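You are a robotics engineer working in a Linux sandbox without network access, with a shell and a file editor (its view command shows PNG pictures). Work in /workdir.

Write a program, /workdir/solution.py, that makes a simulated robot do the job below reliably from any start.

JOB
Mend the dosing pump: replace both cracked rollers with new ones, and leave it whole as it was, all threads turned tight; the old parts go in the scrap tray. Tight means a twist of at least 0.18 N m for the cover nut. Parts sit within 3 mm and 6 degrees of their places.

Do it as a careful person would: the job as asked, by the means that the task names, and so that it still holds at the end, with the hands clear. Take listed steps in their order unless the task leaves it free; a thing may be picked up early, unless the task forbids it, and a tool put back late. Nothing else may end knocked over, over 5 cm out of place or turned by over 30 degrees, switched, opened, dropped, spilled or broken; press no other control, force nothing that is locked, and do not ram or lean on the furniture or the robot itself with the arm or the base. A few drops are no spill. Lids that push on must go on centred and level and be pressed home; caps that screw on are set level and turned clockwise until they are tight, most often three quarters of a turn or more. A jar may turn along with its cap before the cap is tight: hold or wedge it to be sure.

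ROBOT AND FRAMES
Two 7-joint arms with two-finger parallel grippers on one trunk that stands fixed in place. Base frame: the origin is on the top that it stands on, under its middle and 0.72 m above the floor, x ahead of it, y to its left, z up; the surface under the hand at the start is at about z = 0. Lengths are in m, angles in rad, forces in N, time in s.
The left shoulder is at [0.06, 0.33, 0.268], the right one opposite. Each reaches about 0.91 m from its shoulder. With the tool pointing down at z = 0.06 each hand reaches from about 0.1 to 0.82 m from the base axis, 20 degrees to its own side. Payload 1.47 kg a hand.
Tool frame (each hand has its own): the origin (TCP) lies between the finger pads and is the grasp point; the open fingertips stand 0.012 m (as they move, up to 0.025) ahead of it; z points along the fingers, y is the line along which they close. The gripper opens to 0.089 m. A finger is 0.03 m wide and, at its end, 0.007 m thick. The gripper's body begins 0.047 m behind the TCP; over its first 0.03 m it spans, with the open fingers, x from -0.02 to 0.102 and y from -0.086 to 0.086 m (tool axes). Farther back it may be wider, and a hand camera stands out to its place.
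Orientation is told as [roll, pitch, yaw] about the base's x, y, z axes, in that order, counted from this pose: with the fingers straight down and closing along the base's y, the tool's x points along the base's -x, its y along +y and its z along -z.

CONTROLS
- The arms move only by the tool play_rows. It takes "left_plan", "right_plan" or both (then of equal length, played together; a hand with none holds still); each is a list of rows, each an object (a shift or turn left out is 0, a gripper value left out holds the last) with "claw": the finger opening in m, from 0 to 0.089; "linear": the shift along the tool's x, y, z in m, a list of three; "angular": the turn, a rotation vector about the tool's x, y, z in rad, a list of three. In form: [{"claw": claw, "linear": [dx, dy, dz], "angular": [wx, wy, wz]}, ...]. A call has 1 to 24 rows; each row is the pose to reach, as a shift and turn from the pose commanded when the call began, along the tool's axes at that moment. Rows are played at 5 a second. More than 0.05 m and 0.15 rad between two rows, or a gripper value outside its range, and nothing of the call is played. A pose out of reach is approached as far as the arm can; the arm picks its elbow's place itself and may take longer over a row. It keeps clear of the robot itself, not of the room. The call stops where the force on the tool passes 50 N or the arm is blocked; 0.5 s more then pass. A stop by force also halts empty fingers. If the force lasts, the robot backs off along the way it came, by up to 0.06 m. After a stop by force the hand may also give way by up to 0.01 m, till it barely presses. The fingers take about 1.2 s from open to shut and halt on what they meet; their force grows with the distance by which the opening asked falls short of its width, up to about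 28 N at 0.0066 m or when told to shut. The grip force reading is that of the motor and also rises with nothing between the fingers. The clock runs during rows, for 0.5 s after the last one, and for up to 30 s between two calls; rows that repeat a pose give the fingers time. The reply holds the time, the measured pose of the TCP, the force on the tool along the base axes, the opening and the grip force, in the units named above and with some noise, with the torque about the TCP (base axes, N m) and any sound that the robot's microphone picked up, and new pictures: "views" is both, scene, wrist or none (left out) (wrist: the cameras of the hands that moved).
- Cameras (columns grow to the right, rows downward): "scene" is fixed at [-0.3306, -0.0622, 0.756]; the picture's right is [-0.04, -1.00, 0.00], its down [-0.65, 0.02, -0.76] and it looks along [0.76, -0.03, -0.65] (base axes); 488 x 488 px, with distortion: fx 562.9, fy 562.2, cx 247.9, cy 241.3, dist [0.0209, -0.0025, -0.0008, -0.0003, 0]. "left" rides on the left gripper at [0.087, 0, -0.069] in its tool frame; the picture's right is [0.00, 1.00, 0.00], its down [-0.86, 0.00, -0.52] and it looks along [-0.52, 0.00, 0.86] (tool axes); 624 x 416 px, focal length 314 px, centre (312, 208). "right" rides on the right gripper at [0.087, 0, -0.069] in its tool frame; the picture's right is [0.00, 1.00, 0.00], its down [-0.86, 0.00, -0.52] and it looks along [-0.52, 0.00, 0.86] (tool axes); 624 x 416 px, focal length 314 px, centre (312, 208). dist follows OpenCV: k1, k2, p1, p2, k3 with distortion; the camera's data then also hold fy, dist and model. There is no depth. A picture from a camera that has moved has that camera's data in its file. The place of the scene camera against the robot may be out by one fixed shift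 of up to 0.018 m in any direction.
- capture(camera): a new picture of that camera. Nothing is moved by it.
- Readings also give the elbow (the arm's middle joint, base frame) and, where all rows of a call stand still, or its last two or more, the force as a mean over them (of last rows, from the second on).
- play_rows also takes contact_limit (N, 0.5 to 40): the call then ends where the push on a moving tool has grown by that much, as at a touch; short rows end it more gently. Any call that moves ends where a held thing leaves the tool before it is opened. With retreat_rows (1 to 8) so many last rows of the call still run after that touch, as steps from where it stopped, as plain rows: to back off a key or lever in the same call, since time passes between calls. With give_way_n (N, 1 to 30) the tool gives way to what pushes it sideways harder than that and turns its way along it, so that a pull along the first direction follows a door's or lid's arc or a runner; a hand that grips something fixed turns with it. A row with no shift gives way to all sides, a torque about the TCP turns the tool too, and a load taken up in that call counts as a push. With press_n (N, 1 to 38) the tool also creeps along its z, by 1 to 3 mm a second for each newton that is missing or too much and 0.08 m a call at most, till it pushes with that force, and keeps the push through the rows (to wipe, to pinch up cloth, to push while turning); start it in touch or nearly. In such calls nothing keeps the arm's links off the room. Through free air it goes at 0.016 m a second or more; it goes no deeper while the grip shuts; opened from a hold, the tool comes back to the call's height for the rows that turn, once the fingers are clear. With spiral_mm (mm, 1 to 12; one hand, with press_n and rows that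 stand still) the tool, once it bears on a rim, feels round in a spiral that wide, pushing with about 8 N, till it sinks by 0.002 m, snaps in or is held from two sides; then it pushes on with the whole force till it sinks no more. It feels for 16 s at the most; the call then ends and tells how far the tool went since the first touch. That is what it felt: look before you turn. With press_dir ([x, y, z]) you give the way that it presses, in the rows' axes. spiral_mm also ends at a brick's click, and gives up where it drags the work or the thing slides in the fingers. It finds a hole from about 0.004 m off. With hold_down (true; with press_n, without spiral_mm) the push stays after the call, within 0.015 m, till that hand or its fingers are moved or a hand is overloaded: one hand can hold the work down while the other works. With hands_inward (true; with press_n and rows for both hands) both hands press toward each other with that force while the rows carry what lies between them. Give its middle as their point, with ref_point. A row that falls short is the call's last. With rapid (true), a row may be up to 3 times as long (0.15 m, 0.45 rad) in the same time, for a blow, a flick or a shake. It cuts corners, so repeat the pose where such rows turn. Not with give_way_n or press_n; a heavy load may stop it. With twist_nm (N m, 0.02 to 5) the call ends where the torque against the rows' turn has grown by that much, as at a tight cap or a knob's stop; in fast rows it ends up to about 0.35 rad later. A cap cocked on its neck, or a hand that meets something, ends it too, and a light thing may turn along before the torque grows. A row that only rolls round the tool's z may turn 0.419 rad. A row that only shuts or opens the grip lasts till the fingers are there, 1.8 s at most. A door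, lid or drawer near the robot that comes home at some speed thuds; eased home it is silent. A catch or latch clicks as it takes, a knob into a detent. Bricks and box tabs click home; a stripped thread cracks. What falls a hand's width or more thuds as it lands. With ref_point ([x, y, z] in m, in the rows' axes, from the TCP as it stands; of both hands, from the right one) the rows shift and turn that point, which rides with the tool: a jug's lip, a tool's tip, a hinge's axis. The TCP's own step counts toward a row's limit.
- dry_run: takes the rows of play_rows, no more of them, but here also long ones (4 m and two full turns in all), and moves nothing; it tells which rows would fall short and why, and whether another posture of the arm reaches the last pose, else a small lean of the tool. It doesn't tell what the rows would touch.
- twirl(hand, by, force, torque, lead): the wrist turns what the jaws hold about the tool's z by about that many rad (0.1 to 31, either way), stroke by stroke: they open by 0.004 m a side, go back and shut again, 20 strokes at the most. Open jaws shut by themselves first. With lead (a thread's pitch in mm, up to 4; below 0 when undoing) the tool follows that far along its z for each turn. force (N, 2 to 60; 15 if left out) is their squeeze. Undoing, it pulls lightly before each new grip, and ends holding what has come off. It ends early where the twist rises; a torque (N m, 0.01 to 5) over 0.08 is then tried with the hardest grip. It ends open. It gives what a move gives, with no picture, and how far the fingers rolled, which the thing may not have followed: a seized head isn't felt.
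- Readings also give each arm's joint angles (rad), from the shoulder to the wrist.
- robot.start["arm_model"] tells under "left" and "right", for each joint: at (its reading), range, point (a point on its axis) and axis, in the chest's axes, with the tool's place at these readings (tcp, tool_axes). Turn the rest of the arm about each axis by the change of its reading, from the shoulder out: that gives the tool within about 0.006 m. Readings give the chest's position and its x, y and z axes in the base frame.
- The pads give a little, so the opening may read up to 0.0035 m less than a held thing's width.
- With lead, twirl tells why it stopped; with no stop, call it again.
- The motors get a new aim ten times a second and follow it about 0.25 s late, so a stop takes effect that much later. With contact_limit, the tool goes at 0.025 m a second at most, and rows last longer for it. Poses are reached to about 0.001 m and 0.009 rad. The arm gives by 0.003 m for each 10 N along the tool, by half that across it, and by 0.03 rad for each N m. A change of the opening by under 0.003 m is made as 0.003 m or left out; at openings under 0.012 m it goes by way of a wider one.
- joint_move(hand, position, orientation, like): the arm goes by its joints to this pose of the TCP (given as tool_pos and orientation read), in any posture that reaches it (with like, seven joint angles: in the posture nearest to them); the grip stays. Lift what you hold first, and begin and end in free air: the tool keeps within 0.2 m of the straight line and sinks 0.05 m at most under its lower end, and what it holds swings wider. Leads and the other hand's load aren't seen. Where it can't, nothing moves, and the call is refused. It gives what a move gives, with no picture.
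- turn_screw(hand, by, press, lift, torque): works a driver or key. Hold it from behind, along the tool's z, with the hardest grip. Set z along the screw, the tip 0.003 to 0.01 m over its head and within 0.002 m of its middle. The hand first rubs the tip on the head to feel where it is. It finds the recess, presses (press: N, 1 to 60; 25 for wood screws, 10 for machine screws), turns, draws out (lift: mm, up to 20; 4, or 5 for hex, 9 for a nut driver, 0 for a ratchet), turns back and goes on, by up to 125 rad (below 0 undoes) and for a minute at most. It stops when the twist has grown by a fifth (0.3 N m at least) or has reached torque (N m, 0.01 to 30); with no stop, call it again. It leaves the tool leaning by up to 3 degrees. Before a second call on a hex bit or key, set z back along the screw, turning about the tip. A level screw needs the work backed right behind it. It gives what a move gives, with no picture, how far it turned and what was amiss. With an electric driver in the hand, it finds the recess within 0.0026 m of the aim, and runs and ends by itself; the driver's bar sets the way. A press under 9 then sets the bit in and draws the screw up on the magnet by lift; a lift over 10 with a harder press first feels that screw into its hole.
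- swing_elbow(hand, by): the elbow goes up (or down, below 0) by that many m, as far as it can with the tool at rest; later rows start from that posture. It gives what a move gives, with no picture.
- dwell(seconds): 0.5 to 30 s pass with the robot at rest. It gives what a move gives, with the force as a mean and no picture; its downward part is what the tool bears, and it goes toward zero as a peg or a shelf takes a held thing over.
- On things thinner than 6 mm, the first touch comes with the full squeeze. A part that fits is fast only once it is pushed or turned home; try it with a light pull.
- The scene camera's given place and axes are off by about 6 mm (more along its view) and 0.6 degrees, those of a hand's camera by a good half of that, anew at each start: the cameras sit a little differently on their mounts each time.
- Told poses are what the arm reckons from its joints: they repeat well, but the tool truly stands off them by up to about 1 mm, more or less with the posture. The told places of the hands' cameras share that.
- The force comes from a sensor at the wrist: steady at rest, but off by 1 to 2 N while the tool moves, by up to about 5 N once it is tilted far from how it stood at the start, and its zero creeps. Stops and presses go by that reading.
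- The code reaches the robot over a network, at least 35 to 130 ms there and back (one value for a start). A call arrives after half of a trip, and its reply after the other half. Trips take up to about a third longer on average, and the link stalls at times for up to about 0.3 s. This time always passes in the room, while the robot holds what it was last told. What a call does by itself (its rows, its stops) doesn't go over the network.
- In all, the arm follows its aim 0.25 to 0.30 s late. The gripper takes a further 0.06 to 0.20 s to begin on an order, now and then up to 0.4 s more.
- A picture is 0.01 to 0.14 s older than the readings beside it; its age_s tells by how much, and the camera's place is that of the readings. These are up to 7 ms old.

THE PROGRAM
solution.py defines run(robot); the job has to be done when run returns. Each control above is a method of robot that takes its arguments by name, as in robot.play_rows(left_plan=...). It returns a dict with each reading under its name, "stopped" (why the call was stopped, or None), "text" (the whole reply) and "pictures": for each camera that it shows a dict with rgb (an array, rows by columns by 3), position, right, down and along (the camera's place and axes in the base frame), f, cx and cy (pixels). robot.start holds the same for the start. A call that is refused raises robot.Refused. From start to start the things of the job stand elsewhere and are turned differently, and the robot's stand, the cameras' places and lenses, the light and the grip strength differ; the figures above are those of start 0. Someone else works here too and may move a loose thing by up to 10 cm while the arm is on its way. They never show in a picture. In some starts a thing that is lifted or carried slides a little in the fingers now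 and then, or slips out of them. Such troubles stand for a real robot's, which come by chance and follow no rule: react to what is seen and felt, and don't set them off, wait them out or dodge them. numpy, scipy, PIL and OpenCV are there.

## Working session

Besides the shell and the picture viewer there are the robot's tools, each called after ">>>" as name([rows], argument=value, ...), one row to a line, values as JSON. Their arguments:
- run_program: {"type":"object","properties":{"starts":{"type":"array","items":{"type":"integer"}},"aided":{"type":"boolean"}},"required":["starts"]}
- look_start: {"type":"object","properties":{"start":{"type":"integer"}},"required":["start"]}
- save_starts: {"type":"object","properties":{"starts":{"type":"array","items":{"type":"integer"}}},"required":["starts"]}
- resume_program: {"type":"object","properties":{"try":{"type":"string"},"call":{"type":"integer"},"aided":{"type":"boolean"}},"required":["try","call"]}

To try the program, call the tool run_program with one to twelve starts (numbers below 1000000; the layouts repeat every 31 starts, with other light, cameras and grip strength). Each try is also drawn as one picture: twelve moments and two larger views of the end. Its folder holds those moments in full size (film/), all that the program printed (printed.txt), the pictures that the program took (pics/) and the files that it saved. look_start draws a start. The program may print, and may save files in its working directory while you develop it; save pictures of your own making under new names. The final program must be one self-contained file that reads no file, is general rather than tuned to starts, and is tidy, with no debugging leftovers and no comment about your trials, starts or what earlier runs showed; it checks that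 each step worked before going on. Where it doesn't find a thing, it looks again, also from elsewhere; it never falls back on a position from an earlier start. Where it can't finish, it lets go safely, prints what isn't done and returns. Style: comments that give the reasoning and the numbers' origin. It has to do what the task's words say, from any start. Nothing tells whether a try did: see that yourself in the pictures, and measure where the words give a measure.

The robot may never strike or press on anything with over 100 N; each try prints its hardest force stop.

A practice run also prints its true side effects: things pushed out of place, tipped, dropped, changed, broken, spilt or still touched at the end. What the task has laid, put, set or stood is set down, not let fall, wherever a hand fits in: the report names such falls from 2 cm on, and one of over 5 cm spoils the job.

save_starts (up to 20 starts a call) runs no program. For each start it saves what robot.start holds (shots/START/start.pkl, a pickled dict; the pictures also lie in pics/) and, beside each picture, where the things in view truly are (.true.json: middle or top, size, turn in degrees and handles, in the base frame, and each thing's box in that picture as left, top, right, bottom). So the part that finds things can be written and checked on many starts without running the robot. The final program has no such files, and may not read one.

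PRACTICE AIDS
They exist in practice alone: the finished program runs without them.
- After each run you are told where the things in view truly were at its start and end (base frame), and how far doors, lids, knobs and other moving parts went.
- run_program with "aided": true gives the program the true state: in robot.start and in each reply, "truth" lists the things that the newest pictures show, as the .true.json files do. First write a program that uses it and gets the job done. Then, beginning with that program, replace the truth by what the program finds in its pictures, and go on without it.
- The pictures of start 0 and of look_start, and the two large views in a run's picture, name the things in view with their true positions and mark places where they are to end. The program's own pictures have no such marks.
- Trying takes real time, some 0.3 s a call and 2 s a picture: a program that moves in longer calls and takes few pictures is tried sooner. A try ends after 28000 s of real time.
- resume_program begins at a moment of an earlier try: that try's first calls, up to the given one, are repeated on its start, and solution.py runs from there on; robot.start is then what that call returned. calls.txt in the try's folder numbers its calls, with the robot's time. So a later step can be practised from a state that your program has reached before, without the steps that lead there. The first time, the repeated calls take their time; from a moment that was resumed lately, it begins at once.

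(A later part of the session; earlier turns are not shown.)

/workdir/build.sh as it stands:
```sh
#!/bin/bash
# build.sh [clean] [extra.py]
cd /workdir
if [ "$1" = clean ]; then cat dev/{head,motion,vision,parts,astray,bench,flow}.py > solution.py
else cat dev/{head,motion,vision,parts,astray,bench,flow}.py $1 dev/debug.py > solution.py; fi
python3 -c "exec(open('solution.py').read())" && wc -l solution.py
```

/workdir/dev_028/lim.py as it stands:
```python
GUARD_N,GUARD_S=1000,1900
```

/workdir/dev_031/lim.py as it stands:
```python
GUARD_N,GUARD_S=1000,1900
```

```bash
cd /workdir && cat dev/debug.py; ./build.sh dev/lim.py
```

```text
# ---- practice only: logging and hard limits on a try ----
import time as _time, traceback as _tb, json as _json
GUARD_N,GUARD_S=globals().get('GUARD_N',900),globals().get('GUARD_S',1800)
class _Abort(BaseException): pass
_S={'t':0,'n':0,'truth':{},'dry':0,'pic':0,'m':None}
def _log(*a): print('[%d %.0fs]'%(_S['n'],_S['t']),*a)
def _r(x,k=1000,d=1): return np.round(np.asarray(x,float)*k,d).tolist()
import os as _os, random as _random
_START=int((re.findall(r'start(\d+)',_os.getcwd()) or [0])[0]); _RND=_random.Random(_START)
DROP=globals().get('DROP',lambda part,n,rnd:False)   # whether the n-th carry of this part is dropped
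def _maybe_drop(kw):
    m=_S['m']; part=getattr(m,'held',None)
    if not part or 'press_n' in kw: return False
    key=[x for x in kw if 'plan' in x][0]; rows=kw[key]; c=_S.get('carry')
    if c is None or c['grip'] is not part.held_axes: c=_S['carry']={'grip':part.held_axes,'z':m.arm.aim[2],'left':None}
    for j,row in enumerate(rows):
        z=(m.arm.aim+m.arm.aim_axes@np.array(row.get('linear',[0,0,0.])))[2]
        if c['left'] is None and z>c['z']+0.03:
            part.carries=getattr(part,'carries',0)+1
            c['left']=_RND.randint(0,14) if DROP(part,part.carries,_RND) else 1e9
        if c['left'] is not None:
            c['left']-=1
            if c['left']<0:
                c['left']=1e9; rows=[dict(r) for r in (rows+rows[-1:]*4)[:min(j+5,24)]]
                for r in rows[j:]: r['claw']=min(m.arm.width+0.012,0.089)
                kw[key]=rows; _log('  TESTDROP',part.name,'z',_r(z)); return True
    return False
class _Guard:
    def __init__(s,robot,calls,secs):
        s._r=robot; s._calls=calls; s._end=_time.time()+secs; s.start=robot.start; s.Refused=robot.Refused
    def __getattr__(s,k):
        f=getattr(s._r,k)
        def g(*a,**kw):
            _S['n']+=1
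            if _S['n']>s._calls or _time.time()>s._end: raise _Abort()
            dropped=k=='play_rows' and _maybe_drop(kw)
            try:
                r=f(*a,**kw)
                if dropped:
                    _S['n']+=1; key=[x for x in kw if 'plan' in x][0]; r=f(**{key:[{'claw':0.0}]}); r['stopped']='test drop'
            except s.Refused as e: _log('REFUSED',k,e); raise
            _S['t']=r.get('t',_S['t'])
            if 'truth' in r and k=='capture': _S['truth']=r['truth']
            if k=='dry_run':
                _S['dry']+=1
                if 'short' in r['text']: _log('  dry',len(list(kw.values())[0]),r['text'][26:190])
            elif k=='capture':
                m=_S['m']; _log('  pic',_json.dumps({'p':_r(m.arm.pose.place,1,4),'o':_r(m.arm.read('orientation'),1,3),'w':m.arm.width}))
            else:
                if k in('swing_elbow','joint_move'): _log('  ',k,r[kw['hand']+'_joint angles'])
                sd=_S['m'].arm.side; t=r['text']; heard=[l for l in t.split('\n') if 'heard' in l or 'reach' in l]
                if r['stopped'] or heard: _log('  ',k,{a:b for a,b in kw.items() if 'plan' not in a},str(r['stopped'])[:75 if 'as much as' in str(r['stopped']) else 200],heard,'p',_r(r[sd+'_tool_pos']),'F',r[sd+'_contact_force'],'w',r[sd+'_grip_width'])
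            return r
        return g
_NAME={'nut':'cover nut','cover':'pump cover','rotor cap':'rotor cap','rotor bar':'rotor bar','cracked roller':'cracked roller','new roller':'roller','scrap tray':'scrap tray'}
def _true(part,top=None):
    top=part.top if top is None else top
    T=[t for t in _S['truth'] if t['name']==_NAME[part.name]]
    if not T: return 'no truth'
    t=min(T,key=lambda t:np.linalg.norm(np.array(t['centre'][:2])-top[:2]))
    return 'err %s tilt %s dyaw %.0f'%(_r(top-at(t['centre'],t['foot_top_z'][1])),t['tilt'],np.degrees(wrap(2*(part.yaw-np.radians(t['yaw'])+(np.pi/2 if part.kind in(COVER,TRAY) else 0)))/2))
def _wrap(cls,name,post=None,pre=True):
    f=getattr(cls,name,None)
    if f is None: return
    def g(self,*a,**kw):
        if pre: _log(name,*[x.name for x in a if isinstance(x,Part)])
        try: r=f(self,*a,**kw)
        except Failure as e:
            if pre: _log(' FAIL',name,e)
            raise
        if post:
            try: o=post(self,r,*a)
            except Exception as e: o='logerr %r'%e
            if not isinstance(o,str) or o: _log(' ',name,'->',str(o).replace('np.float64',''))
        return r
    setattr(cls,name,g)
def _pumperr(m,r,*a):
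    T=[t for t in _S['truth'] if t['name']=='pump cover']
    return _r(m.pump.place),round(m.pump.yaw,3),'err',[(_r(m.pump.place-t['centre'][:2]),round(wrap(m.pump.yaw-np.radians(t['yaw'])),3)) for t in T],'mount',_r(m.arm.mount,1,4),'gains',_r(m.arm.gains,1,3),m.arm.side
_wrap(Mechanic,'find_pump',_pumperr); _wrap(Mechanic,'measure_pump',_pumperr)
_wrap(Mechanic,'park',lambda m,r,a:(a.side,_r(a.pose.place),a.read('joint angles').tolist()))
_wrap(Mechanic,'survey',lambda m,r:[(_r(p.top,1000,0),_true(p)) for p in [m.tray]+m.new_rollers])
_wrap(Mechanic,'recognise',lambda m,r,p,v:(r,_r(p.top),_true(p)),False)
_wrap(Mechanic,'approach',lambda m,r,*a:(_r(r[0],1000,0),round(np.degrees(wrap(r[1]))),round(r[2],2),round(r[3],2),'room',_r(np.ravel(m.room([r],hand_points(m.arm.width),_S.get('skip'))),1000,0),'q',m.arm.read('joint angles').round(1).tolist()),False)
_settle=settle
def settle(view,kind,top,yaw,reaches=(7,4,3)):
    import sys
    r=_settle(view,kind,top,yaw,reaches); fn=sys._getframe(1).f_code.co_name
    if fn!='sightings':
        p=sys._getframe(1).f_locals.get('part'); p=_S['m'].tray if kind is TRAY else p
        _log('  seen',fn,_r(r.top-top),round(r.share,2),_true(p,top) if p else '')
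    return r
_wrap(Mechanic,'close_on',lambda m,r,p,*a:(_r(p.offset),_true(p),m.arm.width) if p.kind is not NUT or p.top[2]<.05 else '',False)
_wrap(Mechanic,'free_spots',lambda m,r,p:[(_r(a[:2],1000,0),round(np.degrees(b))) for a,b,c in r[:3]],False)
#,lambda m,r:m.read('joint angles').round(1).tolist() if 'elbow' in m.reply['text'][:60] else '',False)
_wrap(Mechanic,'lower',lambda m,r,*a:(_r(r),'F',m.arm.read('contact_force').tolist()),False)
_wrap(Mechanic,'reach_for',lambda m,r,*a:_r(r,1,2),False)
_wrap(Mechanic,'wind_up',lambda m,r,*a:(r,round(a[2],2),_r(a[3],1,2),_r(m.arm.pose.place),_r(a[0].top[2])),False)
_wrap(Arm,'roll',lambda m,r,*a:(round(r,2),'z',_r(m.pose.place[2]),'F',m.read('contact_force').tolist(),'T',m.read('ft_torque')[2],'w',m.width) if m.width<0.03 and abs(r)>.16 else '',False)
for _n in ('search','take_out','pick_up','lay_aside','scrap','put_in','fetch','unscrew','tighten','leave','gather','make_room','prise_out'): _wrap(Mechanic,_n)
_wrap(Mechanic,'examine',lambda m,r,p,v,ray:(len(v),_r(r.middle,1000,0),'tilt',round(np.degrees(r.tilt)),'merit',round(r.merit,2),_true(p,r.middle)),False)
_wrap(Mechanic,'suspects',lambda m,r,p,v:[(_r(l,1000,0),round(q,2)) for q,l,_ in r[:4]],False)
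_wrap(Mechanic,'search',lambda m,r,p:(p.where,_r(p.place)),False)
_wrap(Mechanic,'tight_grips',lambda m,r,p,ps,w,o:(w,o,len(r),_r(m.margins(p,r[:5],w,o)) if r else ''),False)
_rk=Mechanic.ranked
def _rk2(self,c,o,skip=None,**k):
    _S['skip']=skip; t=_time.process_time(); r=_rk(self,c,o,skip,**k); _log('  ranked',len(r),'of',len(c),'%.1f s'%(_time.process_time()-t)); return r
Mechanic.ranked=_rk2
_init=Mechanic.__init__
def _i(self,robot): _init(self,robot); _S['m']=self
Mechanic.__init__=_i
_run=run
def run(robot):
    import signal,sys,io
    def _al(*a): raise _Abort()
    try:
        signal.signal(signal.SIGALRM,_al); signal.alarm(GUARD_S+120)
    except Exception as e: print('no alarm',e)
    t=_time.time(); out=sys.stdout; buf=open('log.txt','w',buffering=1); sys.stdout=buf
    try: _run(_Guard(robot,GUARD_N,GUARD_S))
    except _Abort: print('GUARD ABORT')
    except Exception: print('CRASH',_tb.format_exc())
    sys.stdout=out; buf.close()
    L=open('log.txt').read().split('\n')
    key=[l[:170] for l in L if not l.startswith('[') and l]
    print('\n'.join(key[-10:])); print('calls %d dry %d robot %.0f s wall %.0f s'%(_S['n'],_S['dry'],_S['t'],_time.time()-t))
2154 solution.py
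```

>>> run_program(starts=[238,207,228,218,253,257,264,271,265,266,267,268], aided=true)

```text
start 238: the program ran to its end; ended at 625 s after 1000 calls; force stops 1, the hardest at 50 N; side effects: none; picture: runs/037_start238/film.png
truly, at the start (base frame, m): pump tube middle [0.16, -0.15, 0.063], turned -90.0 degrees; roller middle [0.076, -0.254, 0.015], turned -103.0 degrees; roller middle [0.19, 0.07, 0.015], turned -36.0 degrees; rotor bar middle [0.172, -0.15, 0.082], turned -90.0 degrees; pump cover middle [0.162, -0.15, 0.088], turned -90.0 degrees; rotor cap middle [0.172, -0.15, 0.094], turned -90.0 degrees; cover nut middle [0.162, -0.088, 0.118], turned -90.0 degrees; cover nut middle [0.162, -0.212, 0.118], turned -90.0 degrees; scrap top [0.142, 0.184, 0.007], turned 72.0 degrees; leaflet middle [0.495, -0.02, 0.133], turned -100.0 degrees; scrap screen middle [0.248, -0.442, 0.017], turned 1.0 degrees; scrap screen middle [0.25, -0.603, 0.017], turned -1.0 degrees; scrap tray middle [0.142, 0.184, 0.018], turned 72.0 degrees
truly, at the end (base frame, m): pump tube middle [0.16, -0.15, 0.063], turned -90.0 degrees; roller middle [0.135, -0.25, 0.015], turned -102.0 degrees; roller middle [0.172, -0.13, 0.065], turned -45.0 degrees; rotor bar middle [0.286, -0.011, 0.008], turned -75.0 degrees; pump cover middle [0.325, 0.435, 0.037], turned 0.0 degrees; rotor cap middle [0.22, -0.02, 0.01], turned -80.0 degrees; cover nut middle [0.159, 0.004, 0.012], turned -27.0 degrees; cover nut middle [0.285, -0.255, 0.012], turned -72.0 degrees; cracked roller middle [0.162, 0.177, 0.019], turned -120.0 degrees; cracked roller middle [0.153, 0.148, 0.019], turned -121.0 degrees; scrap top [0.142, 0.184, 0.007], turned 72.0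 degrees; scrap screen middle [0.248, -0.442, 0.017], turned 1.0 degrees; wash arm middle [0.093, -0.56, 0.016], turned -90.0 degrees; rinse arm middle [0.157, -0.565, 0.014], turned -90.0 degrees; scrap tray middle [0.142, 0.184, 0.018], turned 72.0 degrees; scrap screen middle [0.25, -0.603, 0.017], turned -1.0 degrees
Trying again: the fingers closed to 38.4 mm, which is not the new roller
Trying again: the new roller is not to be seen
Trying again: the new roller is not to be seen
GUARD ABORT
calls 1001 dry 793 robot 465 s wall 861 s

start 207: the program ran to its end; ended at 906 s after 548 calls; force stops 0; side effects: none; picture: runs/037_start207/film.png
truly, at the start (base frame, m): pump tube middle [0.16, -0.15, 0.063], turned -90.0 degrees; roller middle [0.19, 0.07, 0.015], turned -36.0 degrees; rotor bar middle [0.172, -0.15, 0.082], turned -90.0 degrees; pump cover middle [0.162, -0.15, 0.088], turned -90.0 degrees; rotor cap middle [0.172, -0.15, 0.094], turned -90.0 degrees; cover nut middle [0.162, -0.088, 0.118], turned -90.0 degrees; cover nut middle [0.162, -0.212, 0.118], turned -90.0 degrees; cracked roller middle [0.172, -0.129, 0.065], turned -90.0 degrees; cracked roller middle [0.172, -0.171, 0.065], turned -90.0 degrees; scrap top [0.142, 0.184, 0.007], turned 72.0 degrees; leaflet middle [0.495, -0.02, 0.133], turned -100.0 degrees
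truly, at the end (base frame, m): pump tube middle [0.16, -0.15, 0.063], turned -90.0 degrees; roller middle [0.076, -0.254, 0.015], turned -103.0 degrees; roller middle [0.172, -0.129, 0.065], turned -42.0 degrees; rotor bar middle [0.285, -0.025, 0.008], turned -90.0 degrees; pump cover middle [0.325, 0.436, 0.037], turned 0.0 degrees; rotor cap middle [0.22, -0.021, 0.01], turned -80.0 degrees; cover nut middle [0.16, 0.004, 0.012], turned -28.0 degrees; cover nut middle [0.296, -0.115, 0.012], turned 42.0 degrees; scrap screen middle [0.248, -0.442, 0.017], turned 1.0 degrees; wash arm middle [0.093, -0.56, 0.016], turned -90.0 degrees; rinse arm middle [0.157, -0.565, 0.014], turned -90.0 degrees; scrap screen middle [0.25, -0.603, 0.017], turned -1.0 degrees; scrap tray middle [0.142, 0.184, 0.018], turned 72.0 degrees
The left arm could not be put quite out of the way.
Trying again: the fingers cannot get at the new roller
The left arm could not be put quite out of the way.
Trying again: the fingers cannot get at the new roller
The left arm could not be put quite out of the way.
Trying again: the fingers cannot get at the new roller
The left arm could not be put quite out of the way.
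Trying again: the fingers cannot get at the new roller
The left arm could not be put quite out of the way.
GUARD ABORT
calls 549 dry 288 robot 906 s wall 1989 s

start 228: the program ran to its end; ended at 703 s after 393 calls; force stops 0; side effects: none; picture: runs/037_start228/film.png
truly, at the start (base frame, m): pump tube middle [0.26, -0.25, 0.063], turned -90.0 degrees; roller middle [0.333, -0.108, 0.015], turned 141.0 degrees; roller middle [0.377, -0.197, 0.015], turned -63.0 degrees; rotor bar middle [0.272, -0.25, 0.082], turned -90.0 degrees; pump cover middle [0.262, -0.25, 0.088], turned -90.0 degrees; rotor cap middle [0.272, -0.25, 0.094], turned -90.0 degrees; cover nut middle [0.262, -0.188, 0.118], turned -90.0 degrees; cover nut middle [0.262, -0.312, 0.118], turned -90.0 degrees; cracked roller middle [0.272, -0.229, 0.065], turned -90.0 degrees; cracked roller middle [0.272, -0.271, 0.065], turned -90.0 degrees; scrap top [0.162, -0.064, 0.007], turned 90.0 degrees; leaflet middle [0.544, -0.031, 0.133], turned -87.0 degrees; scrap screen middle [0.348, -0.542, 0.017], turned 1.0 degrees
truly, at the end (base frame, m): pump tube middle [0.26, -0.25, 0.063], turned -90.0 degrees; roller middle [0.272, -0.271, 0.065], turned 41.0 degrees; roller middle [0.272, -0.229, 0.065], turned -171.0 degrees; rotor bar middle [0.272, -0.25, 0.082], turned -90.0 degrees; pump cover middle [0.262, -0.249, 0.088], turned -90.0 degrees; rotor cap middle [0.272, -0.25, 0.094], turned -90.0 degrees; cover nut middle [0.262, -0.188, 0.118], turned 87.0 degrees; cover nut middle [0.262, -0.312, 0.118], turned 113.0 degrees; cracked roller middle [0.162, -0.064, 0.019], turned -91.0 degrees; cracked roller middle [0.161, -0.034, 0.019], turned -90.0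 degrees; scrap top [0.162, -0.064, 0.007], turned 90.0 degrees; scrap tray middle [0.161, -0.064, 0.018], turned 90.0 degrees; scrap screen middle [0.348, -0.542, 0.017], turned 1.0 degrees; scrap screen middle [0.35, -0.703, 0.017], turned -1.0 degrees; rinse arm middle [0.257, -0.665, 0.014], turned -90.0 degrees; leaflet middle [0.544, -0.031, 0.133], turned -87.0 degrees
The pump is mended.
calls 393 dry 46 robot 703 s wall 405 s

start 218: the program ran to its end; ended at 711 s after 410 calls; force stops 0; side effects: none; picture: runs/037_start218/film.png
truly, at the start (base frame, m): pump tube middle [0.16, -0.1, 0.063], turned -90.0 degrees; roller middle [0.003, -0.145, 0.012], turned -178.0 degrees; roller middle [0.285, -0.092, 0.015], turned 172.0 degrees; rotor bar middle [0.172, -0.1, 0.082], turned -90.0 degrees; pump cover middle [0.162, -0.1, 0.088], turned -90.0 degrees; cover nut middle [0.162, -0.038, 0.118], turned -90.0 degrees; cover nut middle [0.162, -0.162, 0.118], turned -90.0 degrees; scrap top [0.087, 0.162, 0.007], turned -54.0 degrees; leaflet middle [0.502, 0.056, 0.133], turned -94.0 degrees; scrap screen middle [0.248, -0.392, 0.017], turned 1.0 degrees; scrap screen middle [0.25, -0.553, 0.017], turned -1.0 degrees
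truly, at the end (base frame, m): pump tube middle [0.16, -0.1, 0.063], turned -90.0 degrees; roller middle [0.172, -0.08, 0.065], turned 152.0 degrees; roller middle [0.172, -0.121, 0.065], turned -137.0 degrees; rotor bar middle [0.172, -0.1, 0.082], turned -90.0 degrees; pump cover middle [0.163, -0.1, 0.088], turned -90.0 degrees; rotor cap middle [0.172, -0.1, 0.094], turned -111.0 degrees; cover nut middle [0.162, -0.038, 0.118], turned -12.0 degrees; cover nut middle [0.162, -0.162, 0.118], turned 47.0 degrees; cracked roller middle [0.091, 0.125, 0.019], turned -60.0 degrees; cracked roller middle [0.127, 0.152, 0.019], turned -60.0 degrees; scrap top [0.087, 0.162, 0.007], turned -54.0 degrees; scrap screen middle [0.248, -0.392, 0.017], turned 1.0 degrees; scrap screen middle [0.25, -0.553, 0.017], turned -1.0 degrees; leaflet middle [0.459, -0.82, 0.133], turned -90.0 degrees; scrap tray middle [0.087, 0.162, 0.018], turned -54.0 degrees
Trying again: the left arm cannot get to [0.09  0.162 0.037]
The pump is mended.
calls 410 dry 51 robot 711 s wall 406 s

start 253: the program ran to its end; ended at 726 s after 404 calls; force stops 0; side effects: none; picture: runs/037_start253/film.png
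truly, at the start (base frame, m): pump tube middle [0.361, -0.276, 0.063], turned -45.0 degrees; roller middle [0.287, -0.137, 0.015], turned -172.0 degrees; roller middle [0.251, -0.206, 0.015], turned 178.0 degrees; rotor bar middle [0.369, -0.267, 0.082], turned -45.0 degrees; pump cover middle [0.362, -0.274, 0.088], turned -45.0 degrees; rotor cap middle [0.369, -0.267, 0.094], turned -45.0 degrees; cover nut middle [0.318, -0.231, 0.118], turned -45.0 degrees; cover nut middle [0.406, -0.318, 0.118], turned -45.0 degrees; cracked roller middle [0.355, -0.253, 0.065], turned -45.0 degrees; cracked roller middle [0.384, -0.282, 0.065], turned -45.0 degrees; leaflet middle [0.464, 0.0, 0.133], turned -47.0 degrees; wash arm middle [0.603, -0.613, 0.016], turned -45.0 degrees; scrap screen middle [0.629, -0.42, 0.017], turned 46.0 degrees; rinse arm middle [0.652, -0.571, 0.014], turned -45.0 degrees
truly, at the end (base frame, m): pump tube middle [0.361, -0.276, 0.063], turned -45.0 degrees; roller middle [0.384, -0.282, 0.065], turned 103.0 degrees; roller middle [0.355, -0.253, 0.065], turned -178.0 degrees; rotor bar middle [0.369, -0.267, 0.082], turned -46.0 degrees; pump cover middle [0.362, -0.274, 0.088], turned -45.0 degrees; rotor cap middle [0.369, -0.267, 0.094], turned -37.0 degrees; cover nut middle [0.318, -0.231, 0.118], turned 59.0 degrees; cover nut middle [0.406, -0.318, 0.118], turned 80.0 degrees; cracked roller middle [0.11, -0.139, 0.019], turned 30.0 degrees; scrap top [0.116, -0.163, 0.007], turned 16.0 degrees; scrap screen middle [0.629, -0.42, 0.017], turned 46.0 degrees; leaflet middle [0.464, 0.0, 0.133], turned -47.0 degrees; scrap tray middle [0.116, -0.163, 0.018], turned 16.0 degrees
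The pump is mended.
calls 404 dry 47 robot 726 s wall 402 s

start 257: the program ran to its end; ended at 730 s after 418 calls; force stops 0; side effects: none; picture: runs/037_start257/film.png
truly, at the start (base frame, m): pump tube middle [0.361, -0.276, 0.063], turned -45.0 degrees; roller middle [0.29, -0.094, 0.015], turned -43.0 degrees; roller middle [0.36, -0.106, 0.015], turned 179.0 degrees; rotor bar middle [0.369, -0.267, 0.082], turned -45.0 degrees; pump cover middle [0.362, -0.274, 0.088], turned -45.0 degrees; rotor cap middle [0.369, -0.267, 0.094], turned -45.0 degrees; cover nut middle [0.318, -0.231, 0.118], turned -45.0 degrees; cover nut middle [0.406, -0.318, 0.118], turned -45.0 degrees; cracked roller middle [0.355, -0.253, 0.065], turned -45.0 degrees; cracked roller middle [0.384, -0.282, 0.065], turned -45.0 degrees; scrap top [0.087, -0.098, 0.007], turned 141.0 degrees; leaflet middle [0.511, -0.031, 0.133], turned -51.0 degrees; scrap tray middle [0.087, -0.098, 0.018], turned 141.0 degrees
truly, at the end (base frame, m): pump tube middle [0.361, -0.276, 0.063], turned -45.0 degrees; roller middle [0.384, -0.282, 0.065], turned -139.0 degrees; roller middle [0.355, -0.253, 0.065], turned -35.0 degrees; rotor bar middle [0.369, -0.268, 0.082], turned -45.0 degrees; pump cover middle [0.362, -0.274, 0.088], turned -46.0 degrees; rotor cap middle [0.369, -0.267, 0.094], turned -154.0 degrees; cover nut middle [0.318, -0.231, 0.118], turned 14.0 degrees; cover nut middle [0.406, -0.318, 0.118], turned 80.0 degrees; cracked roller middle [0.099, -0.082, 0.019], turned 91.0 degrees; cracked roller middle [0.071, -0.117, 0.019], turned 60.0 degrees; scrap top [0.087, -0.098, 0.007], turned 141.0 degrees; leaflet middle [0.511, -0.031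, 0.133], turned -51.0 degrees; scrap screen middle [0.629, -0.42, 0.017], turned 46.0 degrees
The pump is mended.
calls 418 dry 48 robot 730 s wall 415 s

start 264: the program ran to its end; ended at 772 s after 447 calls; force stops 0; side effects: none; picture: runs/037_start264/film.png
truly, at the start (base frame, m): pump tube middle [0.361, -0.276, 0.063], turned -45.0 degrees; roller middle [0.227, -0.293, 0.012], turned 173.0 degrees; roller middle [0.293, -0.161, 0.015], turned 130.0 degrees; rotor bar middle [0.369, -0.267, 0.082], turned -45.0 degrees; pump cover middle [0.362, -0.274, 0.088], turned -45.0 degrees; rotor cap middle [0.369, -0.267, 0.094], turned -45.0 degrees; cover nut middle [0.318, -0.231, 0.118], turned -45.0 degrees; cover nut middle [0.406, -0.318, 0.118], turned -45.0 degrees; cracked roller middle [0.355, -0.253, 0.065], turned -45.0 degrees; cracked roller middle [0.384, -0.282, 0.065], turned -45.0 degrees; scrap top [0.163, -0.05, 0.007], turned 101.0 degrees; leaflet middle [0.421, 0.038, 0.133], turned -44.0 degrees; scrap screen middle [0.629, -0.42, 0.017], turned 46.0 degrees; rinse arm middle [0.652, -0.571, 0.014], turned -45.0 degrees; scrap screen middle [0.745, -0.532, 0.017], turned 44.0 degrees; wash arm middle [0.603, -0.613, 0.016], turned -45.0 degrees
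truly, at the end (base frame, m): pump tube middle [0.361, -0.276, 0.063], turned -45.0 degrees; roller middle [0.384, -0.282, 0.065], turned -71.0 degrees; roller middle [0.355, -0.253, 0.065], turned 3.0 degrees; rotor bar middle [0.369, -0.267, 0.082], turned -45.0 degrees; pump cover middle [0.361, -0.274, 0.088], turned -45.0 degrees; rotor cap middle [0.369, -0.267, 0.094], turned -53.0 degrees; cover nut middle [0.318, -0.231, 0.118], turned 123.0 degrees; cover nut middle [0.406, -0.318, 0.118], turned -155.0 degrees; cracked roller middle [0.161, -0.051, 0.019], turned 9.0 degrees; cracked roller middle [0.205, -0.043, 0.019], turned -1.0 degrees; scrap top [0.163, -0.05, 0.007], turned 101.0 degrees; scrap screen middle [0.629, -0.42, 0.017], turned 46.0 degrees; leaflet middle [0.442, 0.062, 0.133], turned -42.0 degrees
The pump is mended.
calls 447 dry 64 robot 772 s wall 446 s

start 271: the program ran to its end; ended at 1034 s after 574 calls; force stops 0; side effects: none; picture: runs/037_start271/film.png
truly, at the start (base frame, m): pump tube middle [0.361, -0.276, 0.063], turned -45.0 degrees; roller middle [0.26, -0.365, 0.012], turned 103.0 degrees; roller middle [0.22, -0.208, 0.015], turned -17.0 degrees; rotor bar middle [0.369, -0.267, 0.082], turned -45.0 degrees; pump cover middle [0.362, -0.274, 0.088], turned -45.0 degrees; rotor cap middle [0.369, -0.267, 0.094], turned -45.0 degrees; cover nut middle [0.318, -0.231, 0.118], turned -45.0 degrees; cover nut middle [0.406, -0.318, 0.118], turned -45.0 degrees; cracked roller middle [0.355, -0.253, 0.065], turned -45.0 degrees; cracked roller middle [0.384, -0.282, 0.065], turned -45.0 degrees; scrap top [0.297, -0.102, 0.007], turned 29.0 degrees; leaflet middle [0.509, 0.0,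 0.133], turned -45.0 degrees; scrap tray middle [0.297, -0.102, 0.018], turned 29.0 degrees; wash arm middle [0.603, -0.613, 0.016], turned -45.0 degrees; scrap screen middle [0.629, -0.42, 0.017], turned 46.0 degrees; rinse arm middle [0.652, -0.571, 0.014], turned -45.0 degrees
truly, at the end (base frame, m): pump tube middle [0.361, -0.276, 0.063], turned -45.0 degrees; roller middle [0.384, -0.282, 0.065], turned -16.0 degrees; roller middle [0.354, -0.253, 0.065], turned 18.0 degrees; rotor bar middle [0.369, -0.267, 0.082], turned -45.0 degrees; pump cover middle [0.363, -0.274, 0.088], turned -45.0 degrees; rotor cap middle [0.369, -0.267, 0.094], turned -45.0 degrees; cover nut middle [0.318, -0.231, 0.118], turned -70.0 degrees; cover nut middle [0.406, -0.318, 0.118], turned 130.0 degrees; cracked roller middle [0.295, -0.102, 0.019], turned 0.0 degrees; cracked roller middle [0.269, -0.117, 0.019], turned 30.0 degrees; scrap top [0.297, -0.102, 0.007], turned 29.0 degrees; scrap screen middle [0.629, -0.42, 0.017], turned 46.0 degrees; scrap tray middle [0.297, -0.102, 0.018], turned 29.0 degrees; leaflet middle [0.509, 0.0, 0.133], turned -45.0 degrees
The pump is mended.
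calls 574 dry 103 robot 1034 s wall 635 s

start 265: the program ran to its end; ended at 702 s after 417 calls; force stops 0; side effects: none; picture: runs/037_start265/film.png
truly, at the start (base frame, m): pump tube middle [0.26, -0.15, 0.063], turned -90.0 degrees; roller middle [0.352, -0.272, 0.015], turned -70.0 degrees; roller middle [0.37, -0.125, 0.015], turned 80.0 degrees; rotor bar middle [0.272, -0.15, 0.082], turned -90.0 degrees; pump cover middle [0.262, -0.15, 0.088], turned -90.0 degrees; rotor cap middle [0.272, -0.15, 0.094], turned -90.0 degrees; cover nut middle [0.262, -0.088, 0.118], turned -90.0 degrees; cover nut middle [0.262, -0.212, 0.118], turned -90.0 degrees; cracked roller middle [0.272, -0.129, 0.065], turned -90.0 degrees; cracked roller middle [0.272, -0.171, 0.065], turned -90.0 degrees; scrap top [0.255, 0.24, 0.007], turned -90.0 degrees; leaflet middle [0.589, -0.038, 0.133], turned -81.0 degrees; scrap screen middle [0.348, -0.442, 0.017], turned 1.0 degrees
truly, at the end (base frame, m): pump tube middle [0.26, -0.15, 0.063], turned -90.0 degrees; roller middle [0.272, -0.17, 0.065], turned -118.0 degrees; roller middle [0.272, -0.129, 0.065], turned -10.0 degrees; rotor bar middle [0.272, -0.15, 0.082], turned -90.0 degrees; pump cover middle [0.263, -0.15, 0.088], turned -90.0 degrees; rotor cap middle [0.272, -0.15, 0.094], turned -90.0 degrees; cover nut middle [0.262, -0.088, 0.118], turned -158.0 degrees; cover nut middle [0.262, -0.212, 0.118], turned 111.0 degrees; cracked roller middle [0.275, 0.242, 0.019], turned -30.0 degrees; cracked roller middle [0.274, 0.212, 0.019], turned -90.0 degrees; scrap top [0.255, 0.24, 0.007], turned -90.0 degrees; scrap screen middle [0.348, -0.442, 0.017], turned 1.0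 degrees; scrap screen middle [0.35, -0.603, 0.017], turned -1.0 degrees; leaflet middle [0.589, -0.038, 0.133], turned -81.0 degrees; rinse arm middle [0.257, -0.565, 0.014], turned -90.0 degrees
The pump is mended.
calls 417 dry 47 robot 702 s wall 396 s

start 266: the program ran to its end; ended at 742 s after 412 calls; force stops 0; side effects: none; picture: runs/037_start266/film.png
truly, at the start (base frame, m): pump tube middle [0.26, -0.15, 0.063], turned -90.0 degrees; roller middle [0.312, -0.269, 0.015], turned -169.0 degrees; roller middle [0.167, -0.261, 0.015], turned 47.0 degrees; rotor bar middle [0.272, -0.15, 0.082], turned -90.0 degrees; pump cover middle [0.262, -0.15, 0.088], turned -90.0 degrees; rotor cap middle [0.272, -0.15, 0.094], turned -90.0 degrees; cover nut middle [0.262, -0.088, 0.118], turned -90.0 degrees; cover nut middle [0.262, -0.212, 0.118], turned -90.0 degrees; cracked roller middle [0.272, -0.129, 0.065], turned -90.0 degrees; cracked roller middle [0.272, -0.171, 0.065], turned -90.0 degrees; leaflet middle [0.559, 0.033, 0.133], turned -82.0 degrees; scrap screen middle [0.348, -0.442, 0.017], turned 1.0 degrees; scrap screen middle [0.35, -0.603, 0.017], turned -1.0 degrees; rinse arm middle [0.257, -0.565, 0.014], turned -90.0 degrees; wash arm middle [0.193, -0.56, 0.016], turned -90.0 degrees
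truly, at the end (base frame, m): pump tube middle [0.26, -0.15, 0.063], turned -90.0 degrees; roller middle [0.272, -0.17, 0.065], turned 31.0 degrees; roller middle [0.272, -0.13, 0.065], turned -75.0 degrees; rotor bar middle [0.272, -0.15, 0.082], turned -90.0 degrees; pump cover middle [0.262, -0.151, 0.088], turned -90.0 degrees; rotor cap middle [0.272, -0.15, 0.094], turned -90.0 degrees; cover nut middle [0.262, -0.088, 0.118], turned 81.0 degrees; cover nut middle [0.262, -0.212, 0.118], turned -127.0 degrees; cracked roller middle [0.276, 0.24, 0.019], turned -30.0 degrees; cracked roller middle [0.277, 0.209, 0.019], turned -90.0 degrees; scrap top [0.255, 0.24, 0.007], turned -90.0 degrees; scrap screen middle [0.348, -0.442, 0.017], turned 1.0 degrees; scrap screen middle [0.35, -0.603, 0.017], turned -1.0 degrees; rinse arm middle [0.257, -0.565, 0.014], turned -90.0 degrees; leaflet middle [0.559, 0.033, 0.133], turned -82.0 degrees; wash arm middle [0.193, -0.56, 0.016], turned -90.0 degrees
The pump is mended.
calls 412 dry 51 robot 742 s wall 430 s

start 267: the program ran to its end; ended at 767 s after 441 calls; force stops 0; side effects: none; picture: runs/037_start267/film.png
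truly, at the start (base frame, m): pump tube middle [0.26, -0.15, 0.063], turned -90.0 degrees; roller middle [0.12, -0.227, 0.012], turned -90.0 degrees; roller middle [0.377, -0.114, 0.015], turned 139.0 degrees; rotor bar middle [0.272, -0.15, 0.082], turned -90.0 degrees; pump cover middle [0.262, -0.15, 0.088], turned -90.0 degrees; rotor cap middle [0.272, -0.15, 0.094], turned -90.0 degrees; cover nut middle [0.262, -0.088, 0.118], turned -90.0 degrees; cover nut middle [0.262, -0.212, 0.118], turned -90.0 degrees; cracked roller middle [0.272, -0.129, 0.065], turned -90.0 degrees; cracked roller middle [0.272, -0.171, 0.065], turned -90.0 degrees; leaflet middle [0.575, -0.048, 0.133], turned -74.0 degrees; scrap screen middle [0.348, -0.442, 0.017], turned 1.0 degrees; scrap tray middle [0.255, 0.24, 0.018], turned -90.0 degrees; rinse arm middle [0.257, -0.565, 0.014], turned -90.0 degrees; scrap screen middle [0.35, -0.603, 0.017], turned -1.0 degrees; wash arm middle [0.193, -0.56, 0.016], turned -90.0 degrees
truly, at the end (base frame, m): pump tube middle [0.26, -0.15, 0.063], turned -90.0 degrees; roller middle [0.272, -0.13, 0.065], turned 11.0 degrees; roller middle [0.272, -0.17, 0.065], turned 39.0 degrees; rotor bar middle [0.272, -0.15, 0.082], turned -90.0 degrees; pump cover middle [0.263, -0.15, 0.088], turned -90.0 degrees; rotor cap middle [0.272, -0.15, 0.094], turned -91.0 degrees; cover nut middle [0.262, -0.088, 0.118], turned 35.0 degrees; cover nut middle [0.262, -0.212, 0.118], turned 10.0 degrees; cracked roller middle [0.275, 0.239, 0.019], turned -30.0 degrees; cracked roller middle [0.276, 0.209, 0.019], turned -90.0 degrees; scrap top [0.255, 0.24, 0.007], turned -90.0 degrees; scrap screen middle [0.348, -0.442, 0.017], turned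 1.0 degrees; leaflet middle [0.575, -0.048, 0.133], turned -74.0 degrees; scrap screen middle [0.35, -0.603, 0.017], turned -1.0 degrees; rinse arm middle [0.257, -0.565, 0.014], turned -90.0 degrees; wash arm middle [0.193, -0.56, 0.016], turned -90.0 degrees
The pump is mended.
calls 441 dry 55 robot 767 s wall 456 s

start 268: the program ran to its end; ended at 716 s after 410 calls; force stops 0; side effects: none; picture: runs/037_start268/film.png
truly, at the start (base frame, m): pump tube middle [0.21, -0.15, 0.063], turned -90.0 degrees; roller middle [0.312, -0.09, 0.015], turned 164.0 degrees; roller middle [0.131, -0.028, 0.015], turned -176.0 degrees; rotor bar middle [0.222, -0.15, 0.082], turned -90.0 degrees; pump cover middle [0.212, -0.15, 0.088], turned -90.0 degrees; rotor cap middle [0.222, -0.15, 0.094], turned -90.0 degrees; cover nut middle [0.212, -0.088, 0.118], turned -90.0 degrees; cover nut middle [0.212, -0.212, 0.118], turned -90.0 degrees; cracked roller middle [0.222, -0.129, 0.065], turned -90.0 degrees; scrap top [0.171, 0.168, 0.007], turned -161.0 degrees; leaflet middle [0.532, -0.06, 0.133], turned -100.0 degrees; scrap screen middle [0.298, -0.442, 0.017], turned 1.0 degrees; scrap tray middle [0.171, 0.168, 0.018], turned -161.0 degrees
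truly, at the end (base frame, m): pump tube middle [0.21, -0.15, 0.063], turned -90.0 degrees; roller middle [0.222, -0.171, 0.065], turned 71.0 degrees; roller middle [0.222, -0.13, 0.065], turned 164.0 degrees; rotor bar middle [0.222, -0.15, 0.082], turned -90.0 degrees; pump cover middle [0.212, -0.151, 0.088], turned -90.0 degrees; rotor cap middle [0.222, -0.15, 0.094], turned -110.0 degrees; cover nut middle [0.212, -0.088, 0.118], turned -161.0 degrees; cover nut middle [0.212, -0.212, 0.118], turned 125.0 degrees; cracked roller middle [0.179, 0.146, 0.019], turned -60.0 degrees; cracked roller middle [0.19, 0.127, 0.019], turned -60.0 degrees; scrap top [0.171, 0.168, 0.007], turned -161.0 degrees; scrap screen middle [0.298, -0.442, 0.017], turned 1.0 degrees; leaflet middle [0.532, -0.06, 0.133], turned -100.0 degrees; scrap screen middle [0.3, -0.603, 0.017], turned -1.0 degrees; rinse arm middle [0.207, -0.565, 0.014], turned -90.0 degrees
The pump is mended.
calls 410 dry 48 robot 716 s wall 399 s
```

```bash
cd /workdir; cat > lg.sh <<'E'
#!/bin/bash
grep -v "pic {" runs/$1/log.txt | awk '/ dry /{n++; if(n>2) next} !/ dry /{n=0} 1' | cut -c1-200
E
chmod +x lg.sh; ./lg.sh 037_start238 | awk '/pick_up new/{c++} c>=2' | head -120
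```

```text
[219 386s] pick_up new roller
[219 386s]   ranked 0 of 468 2.3 s
[219 386s]   ranked 0 of 468 2.4 s
[219 386s]  FAIL pick_up there is no room for the left hand
[219 386s] make_room new roller
[219 386s]  FAIL make_room nothing loose is in the way of the new roller
[219 386s] prise_out new roller
[222 397s]   approach -> ([230.0, -254.0, 300.0], 0, 0.45, 0.0, 'room', [40.0, 40.0, 40.0], 'q', [1.3, 0.7, -0.4, 0.9, 0.6, 1.8, -2.1])
[223 397s]   recognise -> (True, [74.7, -253.7, 27.0], 'err [-1.3, 0.3, 0.0] tilt 0 dyaw 13')
[223 397s]   tight_grips -> ((0.018), (0.026), 0, '')
[223 397s]   tight_grips -> ((0.018), (0.063), 7, [2.4, 2.3, 2.3, 2.1, 2.0])
[226 436s]   approach -> ([101.0, -193.0, 180.0], -131, (-0.3), (0.0), 'room', [40.0, 40.0, 40.0], 'q', [2.3, 0.2, -0.9, 2.1, 0.5, 0.8, 1.9])
[228 438s]    swing_elbow [2.323, 0.188, -0.935, 2.103, 0.541, 0.801, 1.906]
[228 438s]    swing_elbow {'hand': 'left', 'by': 0.15} None ['left hand out of reach, approached as far as the arm can: row 1'] p [101.1, -193.3, 179.5] F [0.7, 0.5, 0.0] w 0.0627
[229 438s]   dry 7 : row 7 (row 7: the arm would meet the robot's body; short by 0.017 m and 0.0 rad; no clear posture reaches the last pose from here; it does with the tool turned by
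[230 438s]   dry 7 : row 7 (row 7: the arm would meet the robot's body; short by 0.017 m and 0.0 rad; no clear posture reaches the last pose from here; it does with the tool turned by
[256 449s]    swing_elbow [1.667, -0.368, -0.562, 2.143, -0.201, 1.316, 0.185]
[256 449s]    swing_elbow {'hand': 'left', 'by': 0.15} None ['left hand out of reach, approached as far as the arm can: row 1'] p [268.9, 0.5, 299.2] F [0.7, 0.4, 0.0] w 0.0627
[257 449s]   dry 17 : row 10, 11, 12, 17 (row 10: the arm would meet the other arm; short by 0.004 m and 0.035 rad; no clear posture reaches the last pose from here; it does with the t
[258 449s]   dry 17 : row 12, 17 (row 12: the arm would meet the other arm; short by 0.041 m and 0.017 rad; no clear posture reaches the last pose from here; it does with the tool turn
[264 456s]   approach -> ([71.0, -227.0, 34.0], -132, (-0.27), (0.0), 'room', [2.0, 40.0, 2.0], 'q', [1.7, 0.4, -0.2, 2.1, 0.5, 0.6, 1.9])
[265 459s]   lower -> (0.2, 'F', [0.7, 0.3, -0.1])
[268 464s]    play_rows {} stopped in row 3 (left hand): the force on the tool passed its limit at 50 N (the readings are from after the stop); the commanded pose is now the measured one [] p [75.7, -
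[268 464s]  FAIL prise_out the fingers closed to 38.4 mm, which is not the new roller
Trying again: the fingers closed to 38.4 mm, which is not the new roller
[268 464s] search new roller
[270 465s]   dry 16 : row 2, 3, 4, 5, 6, 7, 8, 9, 10, 11, 12, 13, 14, 15, 16 (row 2: the arm would meet the other arm; short by 0.066 m and 0.0 rad; another posture of the arm reaches 
[271 465s]   dry 24 : row 3, 4, 5, 6, 7, 8, 9, 10, 11, 12, 13, 14, 15, 16, 17, 18, 19, 20, 21, 22, 23, 24 (row 3: the arm would meet the other arm; short by 0.049 m and 0.0 rad; anothe
[606 465s]  FAIL search the new roller is not to be seen
Trying again: the new roller is not to be seen
[606 465s] search new roller
[607 465s]   dry 16 : row 2, 3, 4, 5, 6, 7, 8, 9, 10, 11, 12, 13, 14, 15, 16 (row 2: the arm would meet the other arm; short by 0.066 m and 0.0 rad; another posture of the arm reaches 
[608 465s]   dry 24 : row 3, 4, 5, 6, 7, 8, 9, 10, 11, 12, 13, 14, 15, 16, 17, 18, 19, 20, 21, 22, 23, 24 (row 3: the arm would meet the other arm; short by 0.049 m and 0.0 rad; anothe
[943 465s]  FAIL search the new roller is not to be seen
Trying again: the new roller is not to be seen
[943 465s] search new roller
[944 465s]   dry 16 : row 2, 3, 4, 5, 6, 7, 8, 9, 10, 11, 12, 13, 14, 15, 16 (row 2: the arm would meet the other arm; short by 0.066 m and 0.0 rad; another posture of the arm reaches 
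[945 465s]   dry 24 : row 3, 4, 5, 6, 7, 8, 9, 10, 11, 12, 13, 14, 15, 16, 17, 18, 19, 20, 21, 22, 23, 24 (row 3: the arm would meet the other arm; short by 0.049 m and 0.0 rad; anothe
GUARD ABORT
```

```bash
cd /workdir && ./lg.sh 037_start207 | awk '/pick_up new/{c++} c>=2' | head -90
```

```text
[220 367s] pick_up new roller
[220 367s]   ranked 0 of 468 2.3 s
[220 367s]   ranked 0 of 468 2.2 s
[220 367s]  FAIL pick_up there is no room for the left hand
[220 367s] make_room new roller
[220 367s]  FAIL make_room nothing loose is in the way of the new roller
[220 367s] prise_out new roller
[223 378s]   approach -> ([230.0, -254.0, 300.0], 0, 0.45, 0.0, 'room', [40.0, 40.0, 40.0], 'q', [1.3, 0.7, -0.3, 0.9, 0.6, 1.8, -2.1])
[224 378s]   recognise -> (True, [75.8, -253.8, 27.0], 'err [-0.2, 0.2, 0.0] tilt 0 dyaw 13')
[224 378s]   tight_grips -> ((0.018), (0.026), 1, [1.6])
[227 416s]   approach -> ([115.0, -193.0, 185.0], -123, (-0.36), (0.0), 'room', [38.0, 40.0, 40.0], 'q', [2.2, 0.1, -0.8, 2.2, 0.5, 0.7, 2.0])
[229 418s]    swing_elbow [2.192, 0.106, -0.81, 2.168, 0.517, 0.691, 2.026]
[229 418s]    swing_elbow {'hand': 'left', 'by': 0.15} None ['left hand out of reach, approached as far as the arm can: row 1'] p [115.4, -192.8, 185.4] F [-0.3, 0.1, -0.2] w 0.0256
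[230 418s]   dry 7 : row 7 (row 7: the arm would meet the robot's body; short by 0.013 m and 0.0 rad; no clear posture reaches the last pose from here)
[231 418s]   dry 7 : row 7 (row 7: the arm would meet the robot's body; short by 0.013 m and 0.0 rad; no clear posture reaches the last pose from here)
[239 426s]    swing_elbow [1.459, -0.323, -0.393, 2.136, -0.122, 1.309, 0.113]
[239 426s]    swing_elbow {'hand': 'left', 'by': 0.15} None ['left hand out of reach, approached as far as the arm can: row 1'] p [269.8, -0.2, 299.1] F [-0.3, 0.0, -0.3] w 0.0256
[240 426s]   dry 18 : row 18 (row 18: the arm would meet the robot's body; short by 0.011 m and 0.0 rad; no clear posture reaches the last pose from here; it does with the tool turned 
[241 426s]   dry 18 : row 18 (row 18: the arm would meet the robot's body; short by 0.011 m and 0.0 rad; no clear posture reaches the last pose from here; it does with the tool turned 
[246 426s]   tight_grips -> ((0.018), (0.063), 7, [2.5, 2.5, 2.3, 2.1, 2.0])
[248 461s]   approach -> ([97.0, -193.0, 187.0], -128, (-0.29), (-0.0), 'room', [40.0, 40.0, 40.0], 'q', [1.5, 0.1, -0.0, 2.1, 0.3, 0.7, 2.1])
[250 463s]   dry 8 : row 8 (row 8: the arm would meet the robot's body; short by 0.014 m and 0.0 rad; no clear posture reaches the last pose from here; it does with the tool turned by
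[251 463s]   dry 7 : row 7 (row 7: the arm would meet the robot's body; short by 0.011 m and 0.0 rad; no clear posture reaches the last pose from here; it does with the tool turned by
[274 463s]  FAIL prise_out no grip on the new roller has room
[274 463s] fetch new roller
[276 468s]   approach -> ([98.0, -193.0, 300.0], -128, (-0.29), (0.0), 'room', [40.0, 40.0, 40.0], 'q', [1.4, -0.0, -0.0, 1.9, 0.2, 1.0, 2.2])
[276 468s] park
[277 469s]    play_rows {} None ['left hand out of reach, approached as far as the arm can: row 2 (row 2: the arm would meet the other arm; short by 0.042 m and 0.087 rad)'] p [97.1, -192.9, 344.8] F 
[278 470s]    play_rows {} None ['left hand out of reach, approached as far as the arm can: row 1 (row 1: the arm would meet the other arm; short by 0.043 m and 0.105 rad)'] p [97.1, -192.8, 345.1] F 
[279 471s]    play_rows {} None ['left hand out of reach, approached as far as the arm can: row 1 (row 1: the arm would meet the other arm; short by 0.042 m and 0.087 rad)'] p [97.1, -192.8, 345.0] F 
[280 471s]    play_rows {} None ['left hand out of reach, approached as far as the arm can: row 1 (row 1: the arm would meet the other arm; short by 0.042 m and 0.087 rad)'] p [97.1, -192.8, 345.0] F 
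The left arm could not be put quite out of the way.
[280 471s]   park -> ('left', [97.1, -192.8, 345.0], [1.435, 0.038, 0.009, 1.702, 0.138, 1.267, 2.321])
[281 471s] REFUSED joint_move it found no way there; nothing moved
[281 471s] gather new roller
[281 471s]   ranked 0 of 1728 13.9 s
[281 471s]   ranked 0 of 1728 13.2 s
[281 471s]  FAIL gather no grip on the new roller has room
[281 471s] make_room new roller
[281 471s]  FAIL make_room nothing loose is in the way of the new roller
[281 471s] prise_out new roller
[281 471s]   tight_grips -> ((0.018), (0.026), 0, '')
[281 471s]   tight_grips -> ((0.018), (0.063), 0, '')
[281 471s]  FAIL prise_out no grip on the new roller has room
[282 471s] REFUSED joint_move it found no way there; nothing moved
[284 503s]   approach -> ([328.0, -599.0, 429.0], 135, (0.0), (-0.0), 'room', [40.0, 40.0, 40.0], 'q', [2.1, 0.3, -2.9, 1.7, 0.1, 1.7, -0.1])
[284 503s] park
[285 503s] REFUSED joint_move it found no way there; nothing moved
[287 505s]    joint_move [2.063, 0.286, -2.913, 1.744, 0.066, 1.674, -0.07]
[287 505s]   park -> ('right', [328.0, -598.9, 429.7], [2.063, 0.286, -2.913, 1.744, 0.066, 1.674, -0.07])
[287 505s]  FAIL fetch the fingers cannot get at the new roller
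Trying again: the fingers cannot get at the new roller
[287 505s] gather new roller
[287 505s]   ranked 0 of 1728 14.7 s
[287 505s]   ranked 0 of 1728 14.2 s
[287 505s]  FAIL gather no grip on the new roller has room
[287 505s] make_room new roller
[287 505s]  FAIL make_room nothing loose is in the way of the new roller
[287 505s] prise_out new roller
[287 505s]   tight_grips -> ((0.018), (0.026), 1, [1.6])
[289 538s]   approach -> ([115.0, -193.0, 185.0], -123, (-0.36), (0.0), 'room', [36.0, 40.0, 40.0], 'q', [1.4, 0.1, 0.0, 2.2, 0.4, 0.7, 2.1])
[291 539s]   dry 7 : row 7 (row 7: the arm would meet the robot's body; short by 0.014 m and 0.0 rad; no clear posture reaches the last pose from here)
[292 539s]   dry 7 : row 7 (row 7: the arm would meet the robot's body; short by 0.014 m and 0.0 rad; no clear posture reaches the last pose from here)
[296 539s]   tight_grips -> ((0.018), (0.063), 7, [2.5, 2.5, 2.3, 2.1, 2.0])
[298 571s]   approach -> ([97.0, -193.0, 187.0], -128, (-0.29), (-0.0), 'room', [40.0, 40.0, 40.0], 'q', [1.4, 0.1, 0.0, 2.1, 0.3, 0.7, 2.1])
[300 573s]   dry 8 : row 8 (row 8: the arm would meet the robot's body; short by 0.017 m and 0.0 rad; no clear posture reaches the last pose from here)
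[301 573s]   dry 7 : row 7 (row 7: the arm would meet the robot's body; short by 0.013 m and 0.0 rad; no clear posture reaches the last pose from here; it does with the tool turned by
[321 573s]  FAIL prise_out no grip on the new roller has room
[321 573s] fetch new roller
[323 577s]   approach -> ([97.0, -193.0, 300.0], -128, (-0.29), (-0.0), 'room', [40.0, 40.0, 40.0], 'q', [1.4, -0.0, 0.1, 1.9, 0.2, 1.0, 2.2])
[323 577s] park
[324 578s]    play_rows {} None ['left hand out of reach, approached as far as the arm can: row 2 (row 2: the arm would meet the other arm; short by 0.039 m and 0.087 rad)'] p [96.9, -192.5, 347.4] F 
[325 579s]    play_rows {} None ['left hand out of reach, approached as far as the arm can: row 1 (row 1: the arm would meet the other arm; short by 0.041 m and 0.105 rad)'] p [96.9, -192.6, 347.1] F 
[326 580s]    play_rows {} None ['left hand out of reach, approached as far as the arm can: row 1 (row 1: the arm would meet the other arm; short by 0.041 m and 0.105 rad)'] p [96.9, -192.5, 347.1] F 
[327 581s]    play_rows {} None ['left hand out of reach, approached as far as the arm can: row 1 (row 1: the arm would meet the other arm; short by 0.041 m and 0.105 rad)'] p [96.9, -192.5, 347.2] F 
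The left arm could not be put quite out of the way.
[327 581s]   park -> ('left', [96.9, -192.5, 347.2], [1.37, 0.037, 0.075, 1.698, 0.136, 1.271, 2.332])
[328 581s] REFUSED joint_move it found no way there; nothing moved
[328 581s] gather new roller
[328 581s]   ranked 0 of 1728 14.0 s
[328 581s]   ranked 0 of 1728 13.8 s
[328 581s]  FAIL gather no grip on the new roller has room
[328 581s] make_room new roller
[328 581s]  FAIL make_room nothing loose is in the way of the new roller
[328 581s] prise_out new roller
[328 581s]   tight_grips -> ((0.018), (0.026), 0, '')
[328 581s]   tight_grips -> ((0.018), (0.063), 0, '')
[328 581s]  FAIL prise_out no grip on the new roller has room
[329 581s] REFUSED joint_move it found no way there; nothing moved
[331 612s]   approach -> ([328.0, -599.0, 430.0], 135, (0.0), (-0.0), 'room', [40.0, 40.0, 40.0], 'q', [2.1, 0.3, -3.0, 1.7, 0.1, 1.7, -0.1])
```

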